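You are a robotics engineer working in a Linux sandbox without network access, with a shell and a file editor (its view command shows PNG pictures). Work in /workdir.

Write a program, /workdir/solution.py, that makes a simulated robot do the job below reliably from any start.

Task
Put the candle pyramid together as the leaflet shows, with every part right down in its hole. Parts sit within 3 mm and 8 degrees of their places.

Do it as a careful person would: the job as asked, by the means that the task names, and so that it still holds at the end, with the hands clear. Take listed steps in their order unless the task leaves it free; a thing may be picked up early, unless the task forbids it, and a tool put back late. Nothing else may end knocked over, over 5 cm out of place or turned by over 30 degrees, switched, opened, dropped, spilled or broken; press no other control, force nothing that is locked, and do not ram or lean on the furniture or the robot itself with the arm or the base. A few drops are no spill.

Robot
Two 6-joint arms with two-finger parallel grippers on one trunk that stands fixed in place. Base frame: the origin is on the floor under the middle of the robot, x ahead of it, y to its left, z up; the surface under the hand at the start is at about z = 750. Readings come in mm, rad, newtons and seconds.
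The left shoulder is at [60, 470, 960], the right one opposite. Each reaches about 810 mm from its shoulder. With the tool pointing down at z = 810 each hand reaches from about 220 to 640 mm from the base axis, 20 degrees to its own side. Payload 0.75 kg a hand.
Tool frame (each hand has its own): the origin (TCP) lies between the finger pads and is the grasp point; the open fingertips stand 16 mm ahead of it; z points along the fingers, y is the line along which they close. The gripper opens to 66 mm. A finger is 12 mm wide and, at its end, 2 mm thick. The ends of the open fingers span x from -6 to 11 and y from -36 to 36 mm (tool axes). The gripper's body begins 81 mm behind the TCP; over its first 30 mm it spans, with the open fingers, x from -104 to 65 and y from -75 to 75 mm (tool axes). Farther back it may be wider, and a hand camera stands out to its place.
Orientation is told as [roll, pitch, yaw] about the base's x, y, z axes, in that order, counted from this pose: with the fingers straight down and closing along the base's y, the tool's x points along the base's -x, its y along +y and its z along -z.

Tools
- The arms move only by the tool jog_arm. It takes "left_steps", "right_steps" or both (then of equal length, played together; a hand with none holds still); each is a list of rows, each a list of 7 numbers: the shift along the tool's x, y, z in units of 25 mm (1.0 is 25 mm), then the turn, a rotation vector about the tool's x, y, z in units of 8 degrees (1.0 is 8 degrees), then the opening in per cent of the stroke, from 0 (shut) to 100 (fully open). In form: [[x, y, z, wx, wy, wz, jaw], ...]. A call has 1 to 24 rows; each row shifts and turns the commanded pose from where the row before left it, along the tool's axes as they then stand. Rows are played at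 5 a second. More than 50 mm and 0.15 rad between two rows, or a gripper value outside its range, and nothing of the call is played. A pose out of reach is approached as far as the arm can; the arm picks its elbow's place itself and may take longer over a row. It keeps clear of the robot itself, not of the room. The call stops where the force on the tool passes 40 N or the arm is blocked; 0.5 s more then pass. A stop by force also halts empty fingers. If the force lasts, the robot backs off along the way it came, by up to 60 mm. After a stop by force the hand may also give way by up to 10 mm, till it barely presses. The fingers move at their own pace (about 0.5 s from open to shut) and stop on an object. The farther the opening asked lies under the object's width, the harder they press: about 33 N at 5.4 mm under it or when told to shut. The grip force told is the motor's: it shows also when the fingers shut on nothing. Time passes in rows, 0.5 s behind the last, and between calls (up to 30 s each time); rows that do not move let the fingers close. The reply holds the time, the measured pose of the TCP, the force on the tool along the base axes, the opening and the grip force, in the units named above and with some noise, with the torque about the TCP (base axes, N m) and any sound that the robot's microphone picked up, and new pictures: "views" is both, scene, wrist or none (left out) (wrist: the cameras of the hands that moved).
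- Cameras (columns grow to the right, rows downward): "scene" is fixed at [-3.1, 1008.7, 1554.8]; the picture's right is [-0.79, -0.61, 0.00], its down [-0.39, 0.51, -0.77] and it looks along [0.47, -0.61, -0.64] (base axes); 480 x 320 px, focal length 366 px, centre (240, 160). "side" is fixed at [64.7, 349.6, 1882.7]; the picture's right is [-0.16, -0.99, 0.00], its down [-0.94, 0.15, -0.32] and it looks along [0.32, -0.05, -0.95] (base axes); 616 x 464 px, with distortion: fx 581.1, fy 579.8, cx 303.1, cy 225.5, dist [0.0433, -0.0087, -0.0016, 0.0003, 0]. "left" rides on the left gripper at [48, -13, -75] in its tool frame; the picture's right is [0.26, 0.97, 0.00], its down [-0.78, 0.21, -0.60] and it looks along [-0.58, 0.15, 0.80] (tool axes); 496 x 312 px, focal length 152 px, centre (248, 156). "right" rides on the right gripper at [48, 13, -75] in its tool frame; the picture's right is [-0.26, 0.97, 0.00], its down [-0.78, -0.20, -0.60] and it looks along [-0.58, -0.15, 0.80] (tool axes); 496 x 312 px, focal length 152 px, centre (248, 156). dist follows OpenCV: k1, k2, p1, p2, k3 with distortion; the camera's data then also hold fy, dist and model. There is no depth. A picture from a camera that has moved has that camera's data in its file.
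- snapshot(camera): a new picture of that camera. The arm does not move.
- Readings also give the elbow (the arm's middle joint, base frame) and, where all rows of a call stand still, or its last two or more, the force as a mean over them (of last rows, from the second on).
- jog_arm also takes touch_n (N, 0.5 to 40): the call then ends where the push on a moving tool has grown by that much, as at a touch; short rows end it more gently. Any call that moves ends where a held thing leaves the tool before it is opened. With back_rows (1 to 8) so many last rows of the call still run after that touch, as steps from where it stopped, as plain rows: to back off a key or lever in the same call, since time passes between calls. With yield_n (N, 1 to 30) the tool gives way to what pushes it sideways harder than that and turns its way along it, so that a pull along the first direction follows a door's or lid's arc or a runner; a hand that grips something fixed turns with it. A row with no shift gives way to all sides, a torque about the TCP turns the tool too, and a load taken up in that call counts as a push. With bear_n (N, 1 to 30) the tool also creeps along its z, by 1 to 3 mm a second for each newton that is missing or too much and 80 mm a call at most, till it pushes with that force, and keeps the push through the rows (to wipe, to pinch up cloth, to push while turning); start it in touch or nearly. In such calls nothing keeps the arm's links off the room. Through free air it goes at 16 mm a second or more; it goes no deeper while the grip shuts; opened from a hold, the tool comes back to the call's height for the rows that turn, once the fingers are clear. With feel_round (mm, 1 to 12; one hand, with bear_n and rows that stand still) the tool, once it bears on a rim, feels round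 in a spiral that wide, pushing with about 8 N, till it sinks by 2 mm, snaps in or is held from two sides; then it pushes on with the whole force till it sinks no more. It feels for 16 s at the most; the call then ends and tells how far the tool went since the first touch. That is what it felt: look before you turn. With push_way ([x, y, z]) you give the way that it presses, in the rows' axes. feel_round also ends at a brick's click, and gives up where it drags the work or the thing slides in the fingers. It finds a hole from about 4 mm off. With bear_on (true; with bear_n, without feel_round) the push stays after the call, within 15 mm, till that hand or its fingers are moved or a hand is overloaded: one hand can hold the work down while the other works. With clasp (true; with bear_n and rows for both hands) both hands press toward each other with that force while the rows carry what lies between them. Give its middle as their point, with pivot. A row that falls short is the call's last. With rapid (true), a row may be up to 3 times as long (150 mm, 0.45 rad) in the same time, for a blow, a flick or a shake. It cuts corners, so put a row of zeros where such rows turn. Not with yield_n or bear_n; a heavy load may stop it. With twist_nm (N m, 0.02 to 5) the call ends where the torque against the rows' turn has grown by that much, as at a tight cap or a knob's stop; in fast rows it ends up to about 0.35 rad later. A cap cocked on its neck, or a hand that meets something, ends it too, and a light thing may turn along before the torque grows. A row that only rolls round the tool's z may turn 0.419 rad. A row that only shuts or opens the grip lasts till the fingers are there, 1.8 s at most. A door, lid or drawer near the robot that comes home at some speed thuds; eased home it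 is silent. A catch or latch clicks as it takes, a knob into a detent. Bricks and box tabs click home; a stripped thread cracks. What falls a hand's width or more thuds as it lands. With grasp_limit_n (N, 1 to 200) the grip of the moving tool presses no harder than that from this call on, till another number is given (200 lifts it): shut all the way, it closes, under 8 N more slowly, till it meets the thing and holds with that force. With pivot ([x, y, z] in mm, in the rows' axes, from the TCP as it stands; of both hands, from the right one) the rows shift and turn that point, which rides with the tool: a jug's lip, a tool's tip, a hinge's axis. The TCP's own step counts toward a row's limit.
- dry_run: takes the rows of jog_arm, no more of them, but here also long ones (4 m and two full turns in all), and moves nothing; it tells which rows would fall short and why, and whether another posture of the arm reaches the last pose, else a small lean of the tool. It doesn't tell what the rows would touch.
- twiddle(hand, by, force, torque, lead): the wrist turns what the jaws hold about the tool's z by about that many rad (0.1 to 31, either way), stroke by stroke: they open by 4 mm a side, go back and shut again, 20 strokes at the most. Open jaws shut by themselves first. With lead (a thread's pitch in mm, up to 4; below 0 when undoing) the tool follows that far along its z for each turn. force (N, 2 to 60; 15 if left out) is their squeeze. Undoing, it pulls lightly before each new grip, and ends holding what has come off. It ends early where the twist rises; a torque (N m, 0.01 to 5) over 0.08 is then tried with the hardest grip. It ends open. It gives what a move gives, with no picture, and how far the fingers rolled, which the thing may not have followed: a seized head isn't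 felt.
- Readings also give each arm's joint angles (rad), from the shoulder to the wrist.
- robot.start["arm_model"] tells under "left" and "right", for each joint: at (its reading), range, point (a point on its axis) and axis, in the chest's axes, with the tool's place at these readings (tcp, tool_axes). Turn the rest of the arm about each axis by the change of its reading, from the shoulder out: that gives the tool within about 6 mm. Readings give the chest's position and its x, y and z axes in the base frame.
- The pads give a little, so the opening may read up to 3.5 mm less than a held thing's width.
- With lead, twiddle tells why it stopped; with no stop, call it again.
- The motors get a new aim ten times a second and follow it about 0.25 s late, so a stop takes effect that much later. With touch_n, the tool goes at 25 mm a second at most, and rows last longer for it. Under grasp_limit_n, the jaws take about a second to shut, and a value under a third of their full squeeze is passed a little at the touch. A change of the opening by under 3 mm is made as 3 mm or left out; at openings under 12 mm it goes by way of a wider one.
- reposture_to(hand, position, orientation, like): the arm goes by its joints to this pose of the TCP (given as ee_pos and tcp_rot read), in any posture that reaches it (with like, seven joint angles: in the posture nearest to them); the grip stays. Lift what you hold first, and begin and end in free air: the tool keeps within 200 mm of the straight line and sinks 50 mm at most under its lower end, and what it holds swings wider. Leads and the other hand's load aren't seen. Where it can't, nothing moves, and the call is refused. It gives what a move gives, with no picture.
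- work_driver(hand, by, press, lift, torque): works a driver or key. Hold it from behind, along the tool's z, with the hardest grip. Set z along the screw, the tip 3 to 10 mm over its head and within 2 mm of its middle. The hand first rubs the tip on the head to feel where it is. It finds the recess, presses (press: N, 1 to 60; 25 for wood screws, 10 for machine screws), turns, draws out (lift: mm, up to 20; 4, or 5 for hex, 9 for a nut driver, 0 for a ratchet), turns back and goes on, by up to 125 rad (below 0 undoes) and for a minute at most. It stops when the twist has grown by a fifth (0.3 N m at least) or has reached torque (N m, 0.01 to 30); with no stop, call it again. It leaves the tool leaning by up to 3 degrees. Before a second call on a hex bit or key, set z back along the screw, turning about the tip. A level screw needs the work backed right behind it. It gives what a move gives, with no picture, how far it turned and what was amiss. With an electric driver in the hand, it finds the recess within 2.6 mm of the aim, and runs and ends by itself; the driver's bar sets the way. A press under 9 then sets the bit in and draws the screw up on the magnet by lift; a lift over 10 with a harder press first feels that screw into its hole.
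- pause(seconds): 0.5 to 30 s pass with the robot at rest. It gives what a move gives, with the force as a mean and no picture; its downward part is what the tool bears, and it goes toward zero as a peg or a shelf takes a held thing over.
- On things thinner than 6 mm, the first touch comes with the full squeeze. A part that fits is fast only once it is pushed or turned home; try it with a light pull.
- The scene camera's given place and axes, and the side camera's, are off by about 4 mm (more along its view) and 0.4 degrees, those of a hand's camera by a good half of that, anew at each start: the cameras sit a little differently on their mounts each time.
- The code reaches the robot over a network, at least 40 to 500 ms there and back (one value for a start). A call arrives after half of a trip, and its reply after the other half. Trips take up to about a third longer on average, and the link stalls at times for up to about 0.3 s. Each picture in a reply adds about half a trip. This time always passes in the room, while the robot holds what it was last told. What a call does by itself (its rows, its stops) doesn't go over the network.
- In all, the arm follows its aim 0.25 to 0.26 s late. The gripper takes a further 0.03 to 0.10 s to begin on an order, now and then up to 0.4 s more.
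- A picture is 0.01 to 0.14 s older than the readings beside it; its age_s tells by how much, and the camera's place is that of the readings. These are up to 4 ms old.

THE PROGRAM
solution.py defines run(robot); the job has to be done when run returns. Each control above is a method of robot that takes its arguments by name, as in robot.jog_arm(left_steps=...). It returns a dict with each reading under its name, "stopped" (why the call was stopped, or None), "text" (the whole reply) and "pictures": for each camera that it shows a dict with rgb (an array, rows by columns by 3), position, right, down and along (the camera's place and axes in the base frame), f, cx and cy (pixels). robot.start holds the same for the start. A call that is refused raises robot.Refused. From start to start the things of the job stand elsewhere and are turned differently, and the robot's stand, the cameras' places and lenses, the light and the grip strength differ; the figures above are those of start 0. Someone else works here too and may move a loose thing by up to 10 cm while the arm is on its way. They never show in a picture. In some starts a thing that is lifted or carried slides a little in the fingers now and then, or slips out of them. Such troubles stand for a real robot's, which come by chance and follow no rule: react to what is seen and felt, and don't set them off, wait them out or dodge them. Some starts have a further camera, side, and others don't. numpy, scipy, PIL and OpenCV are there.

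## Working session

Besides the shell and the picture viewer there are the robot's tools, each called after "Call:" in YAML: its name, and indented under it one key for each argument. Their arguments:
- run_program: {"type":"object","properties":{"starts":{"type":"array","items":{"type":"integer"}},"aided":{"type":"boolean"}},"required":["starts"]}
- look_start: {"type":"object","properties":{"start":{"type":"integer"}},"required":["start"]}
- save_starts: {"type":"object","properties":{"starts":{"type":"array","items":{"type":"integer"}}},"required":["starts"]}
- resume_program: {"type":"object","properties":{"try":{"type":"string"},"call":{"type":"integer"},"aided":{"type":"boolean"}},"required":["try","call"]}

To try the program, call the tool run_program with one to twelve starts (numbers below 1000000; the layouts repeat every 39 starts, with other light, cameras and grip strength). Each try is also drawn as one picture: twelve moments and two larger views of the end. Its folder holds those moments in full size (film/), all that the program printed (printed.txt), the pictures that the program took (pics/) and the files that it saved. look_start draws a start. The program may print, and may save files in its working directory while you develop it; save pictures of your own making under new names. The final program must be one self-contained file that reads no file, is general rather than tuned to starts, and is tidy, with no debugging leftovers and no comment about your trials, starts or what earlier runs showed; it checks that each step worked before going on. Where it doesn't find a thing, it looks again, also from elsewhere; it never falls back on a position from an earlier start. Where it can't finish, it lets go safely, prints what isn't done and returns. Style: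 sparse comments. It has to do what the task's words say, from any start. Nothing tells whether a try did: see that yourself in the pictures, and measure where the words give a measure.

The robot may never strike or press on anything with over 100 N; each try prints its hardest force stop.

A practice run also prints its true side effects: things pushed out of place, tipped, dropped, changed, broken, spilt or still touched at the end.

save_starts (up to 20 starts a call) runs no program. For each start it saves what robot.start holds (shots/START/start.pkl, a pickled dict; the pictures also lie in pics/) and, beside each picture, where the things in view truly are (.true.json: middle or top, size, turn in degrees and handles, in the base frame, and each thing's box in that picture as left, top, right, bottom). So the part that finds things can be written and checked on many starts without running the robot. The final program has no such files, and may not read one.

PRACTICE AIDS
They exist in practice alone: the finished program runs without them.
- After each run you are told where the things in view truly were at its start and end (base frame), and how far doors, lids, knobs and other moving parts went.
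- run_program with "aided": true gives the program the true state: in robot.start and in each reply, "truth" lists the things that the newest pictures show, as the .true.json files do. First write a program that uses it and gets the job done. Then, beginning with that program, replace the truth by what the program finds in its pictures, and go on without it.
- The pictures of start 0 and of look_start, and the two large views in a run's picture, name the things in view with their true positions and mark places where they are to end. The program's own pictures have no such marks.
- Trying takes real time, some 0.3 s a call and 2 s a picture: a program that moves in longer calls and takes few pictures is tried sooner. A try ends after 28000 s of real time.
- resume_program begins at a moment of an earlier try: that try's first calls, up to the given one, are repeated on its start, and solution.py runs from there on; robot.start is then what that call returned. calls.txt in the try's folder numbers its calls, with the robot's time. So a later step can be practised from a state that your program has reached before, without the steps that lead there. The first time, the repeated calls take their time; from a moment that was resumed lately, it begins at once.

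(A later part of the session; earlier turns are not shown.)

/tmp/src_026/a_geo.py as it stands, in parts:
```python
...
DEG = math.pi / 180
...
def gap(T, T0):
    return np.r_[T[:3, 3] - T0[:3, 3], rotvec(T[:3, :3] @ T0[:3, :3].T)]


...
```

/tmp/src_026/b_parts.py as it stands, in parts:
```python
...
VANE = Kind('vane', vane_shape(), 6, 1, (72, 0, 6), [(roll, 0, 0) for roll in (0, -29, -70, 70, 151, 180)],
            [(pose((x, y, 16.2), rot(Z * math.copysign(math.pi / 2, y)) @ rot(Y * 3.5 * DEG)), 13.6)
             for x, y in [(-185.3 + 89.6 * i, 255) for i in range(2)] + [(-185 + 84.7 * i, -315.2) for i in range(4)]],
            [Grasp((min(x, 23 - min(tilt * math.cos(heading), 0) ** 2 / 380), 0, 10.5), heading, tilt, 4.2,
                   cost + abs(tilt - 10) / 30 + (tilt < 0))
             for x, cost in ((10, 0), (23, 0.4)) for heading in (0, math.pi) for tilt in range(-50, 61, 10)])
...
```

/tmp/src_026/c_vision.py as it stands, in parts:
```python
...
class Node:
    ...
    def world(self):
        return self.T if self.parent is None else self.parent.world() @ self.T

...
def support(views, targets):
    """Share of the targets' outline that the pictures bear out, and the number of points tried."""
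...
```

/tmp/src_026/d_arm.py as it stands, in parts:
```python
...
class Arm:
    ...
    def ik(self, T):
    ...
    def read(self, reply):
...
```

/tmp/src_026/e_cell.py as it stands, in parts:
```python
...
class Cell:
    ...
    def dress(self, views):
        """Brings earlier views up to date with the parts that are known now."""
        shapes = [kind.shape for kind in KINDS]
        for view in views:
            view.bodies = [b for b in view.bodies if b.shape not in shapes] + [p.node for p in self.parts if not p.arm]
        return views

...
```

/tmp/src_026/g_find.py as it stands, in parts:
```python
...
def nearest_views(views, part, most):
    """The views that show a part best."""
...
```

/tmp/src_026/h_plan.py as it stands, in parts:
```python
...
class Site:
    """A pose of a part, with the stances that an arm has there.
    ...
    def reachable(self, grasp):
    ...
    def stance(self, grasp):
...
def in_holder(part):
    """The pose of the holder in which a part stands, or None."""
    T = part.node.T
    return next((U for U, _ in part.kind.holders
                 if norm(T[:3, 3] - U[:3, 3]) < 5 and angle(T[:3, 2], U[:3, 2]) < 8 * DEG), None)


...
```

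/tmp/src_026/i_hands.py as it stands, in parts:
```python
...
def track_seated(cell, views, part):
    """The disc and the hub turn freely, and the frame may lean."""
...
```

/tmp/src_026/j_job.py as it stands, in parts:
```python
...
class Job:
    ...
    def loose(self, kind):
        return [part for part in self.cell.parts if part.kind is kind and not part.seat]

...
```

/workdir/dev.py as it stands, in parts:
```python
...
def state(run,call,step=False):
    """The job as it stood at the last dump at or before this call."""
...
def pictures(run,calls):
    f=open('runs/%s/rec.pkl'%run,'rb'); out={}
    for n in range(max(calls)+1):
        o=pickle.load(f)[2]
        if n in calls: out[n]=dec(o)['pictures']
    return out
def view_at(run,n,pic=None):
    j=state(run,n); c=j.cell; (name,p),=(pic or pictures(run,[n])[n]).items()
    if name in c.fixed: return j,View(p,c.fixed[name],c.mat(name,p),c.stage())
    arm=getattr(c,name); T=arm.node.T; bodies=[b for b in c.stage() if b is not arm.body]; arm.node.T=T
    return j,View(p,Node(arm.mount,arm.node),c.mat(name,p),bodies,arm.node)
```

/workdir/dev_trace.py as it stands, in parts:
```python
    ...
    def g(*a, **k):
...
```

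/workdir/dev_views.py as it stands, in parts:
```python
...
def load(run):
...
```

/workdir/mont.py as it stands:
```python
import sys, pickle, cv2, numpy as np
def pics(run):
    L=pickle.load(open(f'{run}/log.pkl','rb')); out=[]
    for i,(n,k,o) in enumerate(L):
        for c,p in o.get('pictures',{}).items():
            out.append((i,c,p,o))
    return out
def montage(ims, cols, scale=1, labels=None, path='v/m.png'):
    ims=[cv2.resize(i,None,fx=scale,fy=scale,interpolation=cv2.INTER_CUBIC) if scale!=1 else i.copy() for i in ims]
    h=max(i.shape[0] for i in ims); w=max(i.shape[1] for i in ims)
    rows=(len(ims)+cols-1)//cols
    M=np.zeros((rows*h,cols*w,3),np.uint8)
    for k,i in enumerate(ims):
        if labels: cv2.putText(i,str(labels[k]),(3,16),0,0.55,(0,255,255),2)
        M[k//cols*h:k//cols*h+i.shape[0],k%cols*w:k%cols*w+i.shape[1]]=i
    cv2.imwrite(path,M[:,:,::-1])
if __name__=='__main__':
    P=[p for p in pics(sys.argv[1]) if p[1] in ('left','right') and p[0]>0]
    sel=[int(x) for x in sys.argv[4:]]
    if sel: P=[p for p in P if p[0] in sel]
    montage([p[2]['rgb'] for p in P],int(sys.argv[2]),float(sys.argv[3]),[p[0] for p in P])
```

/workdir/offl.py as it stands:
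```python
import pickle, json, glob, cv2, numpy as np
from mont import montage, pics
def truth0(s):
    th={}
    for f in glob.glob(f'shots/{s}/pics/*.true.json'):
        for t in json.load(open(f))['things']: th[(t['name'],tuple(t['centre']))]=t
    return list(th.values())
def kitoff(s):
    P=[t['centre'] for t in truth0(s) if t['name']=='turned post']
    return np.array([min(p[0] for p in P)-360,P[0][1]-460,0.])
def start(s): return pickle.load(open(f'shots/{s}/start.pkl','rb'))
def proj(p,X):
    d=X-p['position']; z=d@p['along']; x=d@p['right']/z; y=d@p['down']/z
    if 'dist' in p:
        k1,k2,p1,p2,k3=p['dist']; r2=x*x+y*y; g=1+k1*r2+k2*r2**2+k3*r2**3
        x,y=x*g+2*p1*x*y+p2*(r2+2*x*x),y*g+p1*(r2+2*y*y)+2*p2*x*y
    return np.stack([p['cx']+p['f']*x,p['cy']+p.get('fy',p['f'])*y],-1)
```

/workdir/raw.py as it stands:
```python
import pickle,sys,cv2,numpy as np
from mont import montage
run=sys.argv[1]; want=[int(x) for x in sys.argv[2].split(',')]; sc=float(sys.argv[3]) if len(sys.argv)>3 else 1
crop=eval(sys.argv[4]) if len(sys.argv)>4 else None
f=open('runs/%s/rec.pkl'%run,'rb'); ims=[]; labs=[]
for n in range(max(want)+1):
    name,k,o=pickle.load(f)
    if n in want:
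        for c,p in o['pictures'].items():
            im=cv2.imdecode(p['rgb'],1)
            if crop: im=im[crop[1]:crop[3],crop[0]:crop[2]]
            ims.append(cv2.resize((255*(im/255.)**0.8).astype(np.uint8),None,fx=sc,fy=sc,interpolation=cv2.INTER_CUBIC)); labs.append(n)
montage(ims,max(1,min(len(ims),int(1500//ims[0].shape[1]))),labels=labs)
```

View /workdir/v/m.png

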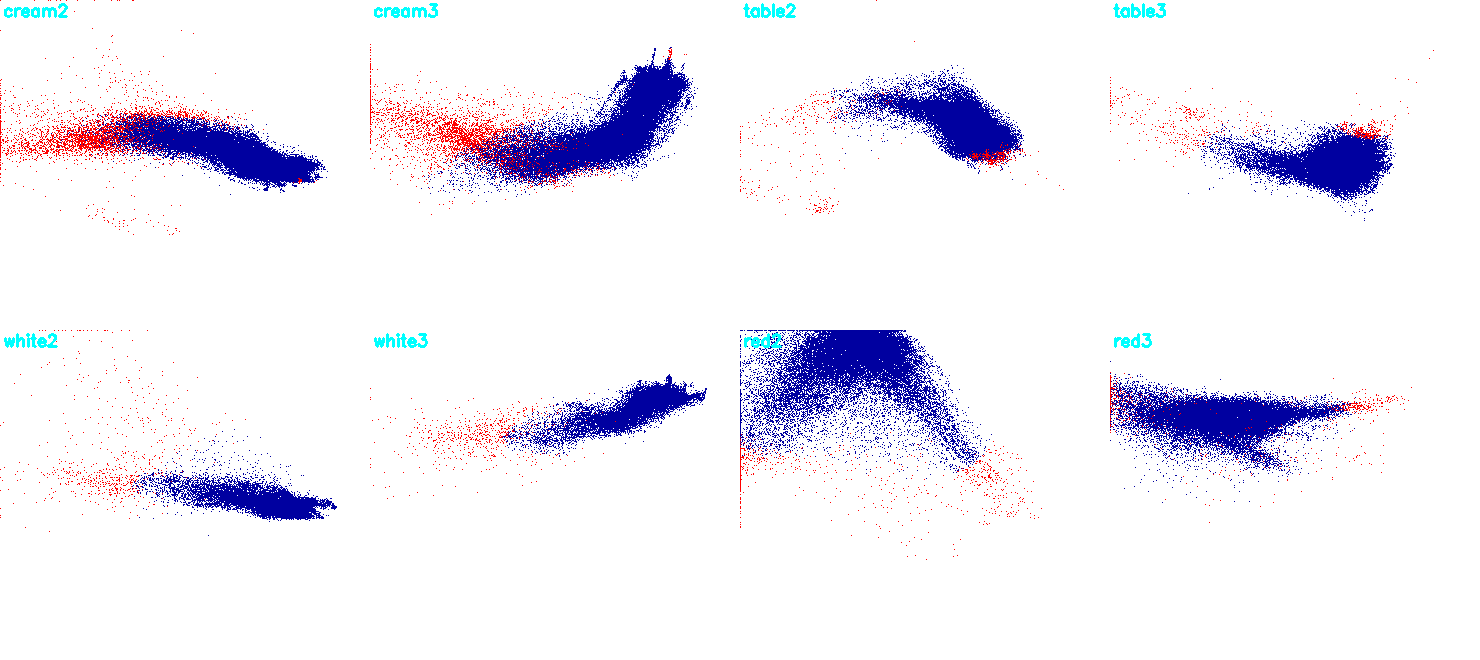

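```bash
cd /workdir && cat > t69.py <<'E'
exec(open('dev.py').read())
j=state('026_start51',934,True); c=j.cell
print(c.kit.T[:3,3])
for p in j.loose(VANE):
    T=p.node.T; print('vane',T[:3,3],'x axis',T[:3,0],'z axis',T[:3,2],'world',p.world()[:3,3], in_holder(p) is not None)
    for arm in c.arms:
        s=Site(c,arm,p,p.world()); print(arm.side,[(k,round(st.cost,1)) for k,g in enumerate(VANE.grasps) for st in [s.stance(g)] if st], sum(bool(s.reachable(g)) for g in VANE.grasps))
    if T[0,3]<-240:
        for arm in c.arms:
            print([ (np.round(arm.ik(p.world()@g.T)/DEG) if arm.ik(p.world()@g.T) is not None else None) for g in VANE.grasps[:24:2]], arm.low/DEG, arm.high/DEG)
E
python t69.py; python raw.py 026_start51 8,11 1.5
```

```text
[524.02 293.41 762.  ]
vane [  69.39 -315.72   16.34] x axis [-0.01 -1.   -0.06] z axis [ 0.01 -0.06  1.  ] world [592.23 -22.57 778.33] True
left [] 0
right [] 0
vane [-260.15  294.91   -3.47] x axis [0.33 0.94 0.07] z axis [-0.89  0.28  0.35] world [264.97 589.3  758.55] False
left [] 37
right [] 0
[array([ 68.,  50., 115., -40.,  86.,  66.]), array([ 76.,  45., 128., -53.,  75.,  77.]), array([ 83.,  44., 140., -70.,  68.,  95.]), array([ 89.,  49., 152., -91.,  70., 120.]), array([  89.,   65.,  159., -111.,   89.,  147.]), array([  41.,   85.,  160., -167.,  144.,  120.]), array([ 32.,  86., 159., 179., 145., -73.]), array([  88.,   66.,  160., -111.,   90.,  -32.]), array([ 89.,  50., 153., -92.,  70., -59.]), array([ 84.,  44., 141., -70.,  68., -84.]), array([  76.,   45.,  128.,  -52.,   74., -103.]), array([  68.,   49.,  115.,  -40.,   86., -113.])] [-170.42  -99.42    6.58 -170.42   11.46 -170.42] [170.42  65.42 173.42 170.42 121.42 170.42]
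[None, None, None, None, None, None, None, None, None, None, None, None] [-170.42  -99.42    6.58 -170.42   11.46 -170.42] [170.42  65.42 173.42 170.42 121.42 170.42]Traceback (most recent call last):
  File "/workdir/raw.py", line 13, in <module>
    montage(ims,max(1,min(len(ims),int(1500//ims[0].shape[1]))),labels=labs)
                                             ~~~^^^
IndexError: list index out of range
```

```bash
cd /workdir && ls shots | wc -l; python - <<'E'
import json,glob,os
for s in range(39):
    seen={}
    for f in glob.glob(f'shots/{s}/**/*.true.json',recursive=True):
        d=json.load(open(f)); d=d if isinstance(d,list) else d.get('things',d)
        for t in d:
            if isinstance(t,dict) and t.get('tilt',0)>8: seen[(t['name'],tuple(t['centre']))]=t['tilt']
    print(s,' '.join('%s%s:%d'%(k[0].split()[-1][:4],[int(x) for x in k[1]],v) for k,v in seen.items()))
E
```

```text
39
0 disc[286, 201, 781]:43 shaf[498, 52, 829]:139
1 shaf[532, 89, 795]:90
2 disc[305, 184, 783]:34
3 disc[335, 148, 785]:21 cand[436, -7, 798]:10 cand[523, -8, 798]:10 shaf[483, -111, 829]:139
4 shaf[452, 79, 795]:90
5 disc[336, 162, 785]:21
6 
7 disc[295, 174, 783]:37 shaf[559, 112, 795]:90 vane[303, 442, 764]:30
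8 disc[310, 130, 783]:34 shaf[562, 58, 795]:90 vane[300, 465, 764]:30
9 disc[341, 106, 782]:39 shaf[524, 69, 795]:90 vane[374, -142, 764]:30
10 shaf[486, 71, 795]:90 vane[320, 338, 764]:30
11 disc[320, 198, 785]:21 shaf[504, 115, 795]:90
12 shaf[548, 119, 795]:90 vane[284, 632, 763]:44
13 disc[317, 102, 784]:30 shaf[535, 62, 795]:90
14 disc[298, 120, 783]:35 fir[389, 242, 774]:101 shaf[564, 79, 795]:90 vane[314, 544, 764]:30 vane[311, -153, 764]:30
15 disc[300, 129, 783]:35 cand[517, 42, 798]:10 shaf[518, 127, 829]:139 vane[332, 403, 764]:30
16 disc[346, 110, 783]:36 snow[392, 337, 774]:95 shaf[516, 82, 795]:90 vane[348, 572, 764]:30
17 disc[295, 127, 783]:36 shaf[544, 57, 795]:90
18 vane[318, 588, 764]:30 vane[312, -158, 764]:30
19 disc[305, 81, 783]:35 shaf[565, 59, 795]:90 vane[310, 536, 764]:30
20 
21 shaf[615, -28, 795]:90
22 
23 disc[304, 129, 783]:35
24 disc[355, 146, 785]:21 shaf[496, 74, 795]:90 vane[323, -154, 764]:30
25 shaf[615, -19, 795]:90
26 cand[416, -54, 769]:90 shaf[508, 2, 784]:76
27 disc[307, 172, 783]:35 shaf[564, 84, 795]:90
28 disc[295, 151, 783]:37
29 disc[296, 101, 783]:36 fir[387, 250, 774]:101 shaf[484, 64, 789]:82
30 shaf[538, 77, 795]:90
31 disc[315, 129, 784]:32 fir[390, 259, 774]:101 cand[522, -8, 798]:9 shaf[486, -40, 828]:138
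32 shaf[477, 177, 784]:76
33 shaf[553, 164, 795]:90
34 disc[362, -3, 783]:34 shaf[401, 134, 795]:90
35 
36 disc[346, 67, 785]:21
37 
38 
```

```bash
cd /workdir && cat > t70.py <<'E'
exec(open('dev.py').read())
run=sys.argv[1]; a,b=int(sys.argv[2]),int(sys.argv[3])
ns=[int(l.split()[0]) for l in open('runs/%s/calls.txt'%run) if 'snapshot' in l and a<=int(l.split()[0])<=b]
P=pictures(run,ns); c=state(run,a).cell; views=[]
for n in ns:
    if list(P[n])[0] in c.fixed: continue
    v=view_at(run,n,P[n])[1]; views.append(v)
c.dress(views)
for p in c.parts:
    if p.seat:
        vs=nearest_views(views,p,3); T=p.node.T
        s0=[tuple(np.round(support([v],[p.node]),2)) for v in vs]; s=track_seated(c,vs,p)
        print(p.kind.name,T[:3,3],s0,'->',s and round(s,2),gap(p.node.T,T)*(1,1,1,57,57,57)); p.node.T=T
E
python t70.py 026_start54 355 376 | sed 's/np.float64//g'; echo; python t70.py 026_start54 898 932| sed 's/np.float64//g'; echo; python t70.py 026_start42 1041 1077| sed 's/np.float64//g'
```

```text
post [-48.3 -48.2   4.8] [((0.84), (81.0)), ((0.65), (72.0)), ((0.65), (49.0))] -> 0.81 [ 0.23  0.23  0.04 -0.18 -0.11  0.06]
post [47.98 48.11  4.8 ] [((0.34), (101.0)), ((0.44), (82.0)), ((0.34), (72.0))] -> 0.35 [0. 0. 0. 0. 0. 0.]
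post [ 48.2  -48.07   4.8 ] [((0.89), (69.0)), ((0.79), (67.0)), ((0.84), (51.0))] -> 0.87 [-0.11  0.03  0.04  0.01 -0.08  0.01]
snow disc [-0.16  0.18  6.92] [((0.7), (105.0)), ((0.51), (84.0)), ((0.63), (83.0))] -> 0.53 [  0.13  -0.3    0.22  -2.74  -0.32 175.08]
snowman [-34.05  -0.16  19.3 ] [((0.26), (39.0)), ((0.43), (20.0)), ((0.3), (19.0))] -> 0.34 [0. 0. 0. 0. 0. 0.]
fir [34.3  -0.16 19.38] [((0.04), (58.0)), ((0.08), (53.0)), ((0.07), (48.0))] -> 0.07 [0. 0. 0. 0. 0. 0.]

post [-48.3 -48.2   4.8] [((0.75), (55.0)), ((0.83), (49.0)), ((0.83), (42.0))] -> 0.85 [ 0.09  0.12  0.02 -0.09 -0.08  0.04]
post [52.05 52.25  4.79] [((0.33), (80.0)), ((0.37), (33.0)), ((0.35), (29.0))] -> 0.37 [0. 0. 0. 0. 0. 0.]
post [ 48.2  -48.07   4.8 ] [((0.72), (36.0)), ((0.69), (34.0)), ((0.71), (33.0))] -> 0.76 [-0.21 -0.06  0.03  0.07 -0.18  0.01]
candle [  0.04 -83.13  21.5 ] [((0.83), (19.0)), ((0.71), (18.0)), ((0.68), (17.0))] -> 0.83 [-0.06  0.17 -0.01  0.09  0.01 -0.  ]
candle [83.08  0.08 21.5 ] [((0.83), (40.0)), ((0.68), (13.0))] -> 0.9 [-0.12 -0.22  0.02  0.13 -0.07 -0.02]
candle [-82.6   -0.17  21.51] [((0.6), (38.0)), ((0.71), (31.0)), ((0.85), (25.0))] -> 0.92 [-0.15 -0.02  0.05  0.56 -0.58 -0.02]
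snow disc [0.44 0.44 7.05] [((0.85), (61.0)), ((0.82), (59.0)), ((0.82), (59.0))] -> 0.8 [-0.04  0.32  0.04 -0.19  0.35 -0.65]
cross frame [  0.05   0.25 129.36] [((0.89), (216.0)), ((0.89), (122.0)), ((0.88), (111.0))] -> 0.93 [-0.01  0.2   0.09 -0.33 -0.41 -0.  ]
snowman [-37.07  -1.59  19.31] [((0.52), (44.0)), ((0.53), (28.0)), ((0.62), (27.0))] -> 0.59 [-0.22  0.04 -0.01  0.03  0.15  0.01]
candle [ 0.04 83.26 21.5 ] [((0.77), (41.0)), ((0.83), (26.0)), ((0.74), (24.0))] -> 0.89 [-0.01 -0.09 -0.02  0.34 -0.03  0.  ]
post [-48.25  47.92   4.84] [((0.73), (64.0)), ((0.62), (61.0)), ((0.75), (60.0))] -> 0.88 [ 0.07  0.22  0.15 -0.6   0.3  -0.01]
fir [33.9  -0.19 19.31] [((0.48), (50.0)), ((0.78), (37.0)), ((0.79), (32.0))] -> 0.76 [ 0.44  0.02  0.03 -0.02  0.18 -0.08]

vane [-22.46   0.39 147.04] [((0.31), (91.0)), ((0.39), (54.0)), ((0.32), (43.0))] -> 0.77 [-1.6  -1.31  0.07 -0.87  0.56  0.89]
vane [ 22.63   0.2  147.17] [((0.58), (44.0)), ((0.52), (41.0)), ((0.58), (41.0))] -> 0.77 [ 0.07  0.1   0.04 -0.04 -0.15  1.34]
post [48.1  48.    4.79] [((0.79), (87.0)), ((0.64), (50.0)), ((0.66), (33.0))] -> 0.76 [ 0.26  0.03  0.04  0.05 -0.2  -0.  ]
post [ 48.   -47.9    4.79] [((0.73), (83.0)), ((0.83), (45.0)), ((0.76), (33.0))] -> 0.8 [-0.08  0.08  0.07 -0.09 -0.12  0.03]
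post [-47.87 -48.26   4.8 ] [((0.81), (60.0)), ((0.81), (46.0)), ((0.85), (42.0))] -> 0.89 [ 0.06 -0.06  0.01  0.11 -0.25  0.03]
post [-48.09  48.12   4.79] [((0.8), (43.0)), ((0.81), (38.0)), ((0.77), (34.0))] -> 0.82 [ 0.02  0.05  0.03 -0.06 -0.08  0.02]
candle [82.93 -0.18 21.5 ] [((0.75), (13.0))] -> 0.79 [ 0.11 -0.08 -0.01  0.    0.02 -0.01]
candle [-0.32 83.06 21.51] [((0.62), (42.0)), ((0.65), (35.0)), ((0.82), (19.0))] -> 0.91 [ 0.5   0.51  0.07 -0.2   0.18  0.11]
candle [-82.78  -0.    21.51] [((0.84), (29.0)), ((0.74), (20.0)), ((0.78), (15.0))] -> 0.89 [ 0.03  0.02  0.01  0.22 -0.25  0.01]
snow disc [-0.16  0.09  7.33] [((0.85), (67.0)), ((0.56), (60.0)), ((0.75), (43.0))] -> 0.8 [-0.2   0.05 -0.04  1.28  0.27  1.72]
hub shaft [ 0.36  0.73 36.38] [((0.82), (216.0)), ((0.85), (114.0)), ((0.71), (79.0))] -> 0.83 [-0.38 -0.06  0.21 -0.05 -0.01  1.34]
snowman [-34.03  -0.08  19.3 ] [((0.61), (50.0)), ((0.7), (18.0)), ((0.73), (12.0))] -> 0.73 [-0.   -0.49  0.1  -0.17 -0.06 -0.18]
fir [33.79  1.04 19.32] [((0.35), (58.0)), ((0.71), (41.0)), ((0.6), (29.0))] -> 0.79 [ 0.9   0.53 -0.12 -0.87  1.1   0.05]
cross frame [  0.53  -0.28 129.31] [((0.76), (129.0)), ((0.83), (57.0)), ((0.75), (57.0))] -> 0.83 [-0.18  0.21  0.04 -0.09 -0.19 -0.12]
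candle [  0.15 -83.24  21.5 ] [((0.73), (66.0)), ((0.84), (25.0)), ((0.71), (19.0))] -> 0.84 [-0.17 -0.05  0.02 -0.08 -0.15  0.04]
```

```bash
cd /workdir && ls && wc -l src/* && cat build.sh && cat ed.py
```

```text
build.sh
dev.py
dev_all.py
dev_arm.py
dev_ba.py
dev_cam.py
dev_find.py
dev_fing.py
dev_gmm.py
dev_k.py
dev_kit.py
dev_log.py
dev_shape.py
dev_trace.py
dev_truth.py
dev_views.py
ed.py
edit1.py
explib.py
fl.py
found.pkl
mont.py
o1.txt
o2.txt
offl.py
pics
pk.py
pk2.py
plot.py
raw.py
runs
shots
show.py
sm.py
solution.py
src
start0
t1.py
t10.py
t11.py
t12.py
t13.py
t14.py
t15.py
t16.py
t17.py
t18.py
t19.py
t2.py
t20.py
t21.py
t22.py
t23.py
t24.py
t25.py
t26.py
t27.py
t28.py
t29.py
t3.py
t30.py
t31.py
t32.py
t33.py
t34.py
t35.py
t36.py
t37.py
t38.py
t39.py
t4.py
t40.py
t41.py
t42.py
t43.py
t44.py
t45.py
t46.py
t47.py
t5.py
t50.py
t51.py
t52.py
t53.py
t54.py
t55.py
t55lib.py
t56.py
t57.py
t58.py
t59.py
t6.py
t60.py
t61.py
t62.py
t63.py
t64.py
t65.py
t66.py
t67.py
t68.py
t69.py
t7.py
t70.py
t8.py
t9.py
tmp.py
trc.sh
tz.py
v
views_0.pkl
views_35.pkl
x1.py
x2.py
x3.py
x4.py
x5.py
x6.py
x7.py
   293 src/a_geo.py
   165 src/b_parts.py
   238 src/c_vision.py
   161 src/d_arm.py
   315 src/e_cell.py
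   200 src/f_paths.py
   163 src/g_find.py
   245 src/h_plan.py
   365 src/i_hands.py
   349 src/j_job.py
  2494 total
cat src/[a-z]_*.py "$@" > solution.py
def sub(path,*pairs):
    path='/workdir/'+path; s=open(path).read()
    for a,b in pairs:
        assert a in s,(path,a)
        s=s.replace(a,b)
    open(path,'w').write(s)
def between(path,a,b,new):
    path='/workdir/'+path; s=open(path).read(); i=s.index(a); j=s.index(b,i+1) if b else len(s)
    open(path,'w').write(s[:i]+new+s[j:])
```

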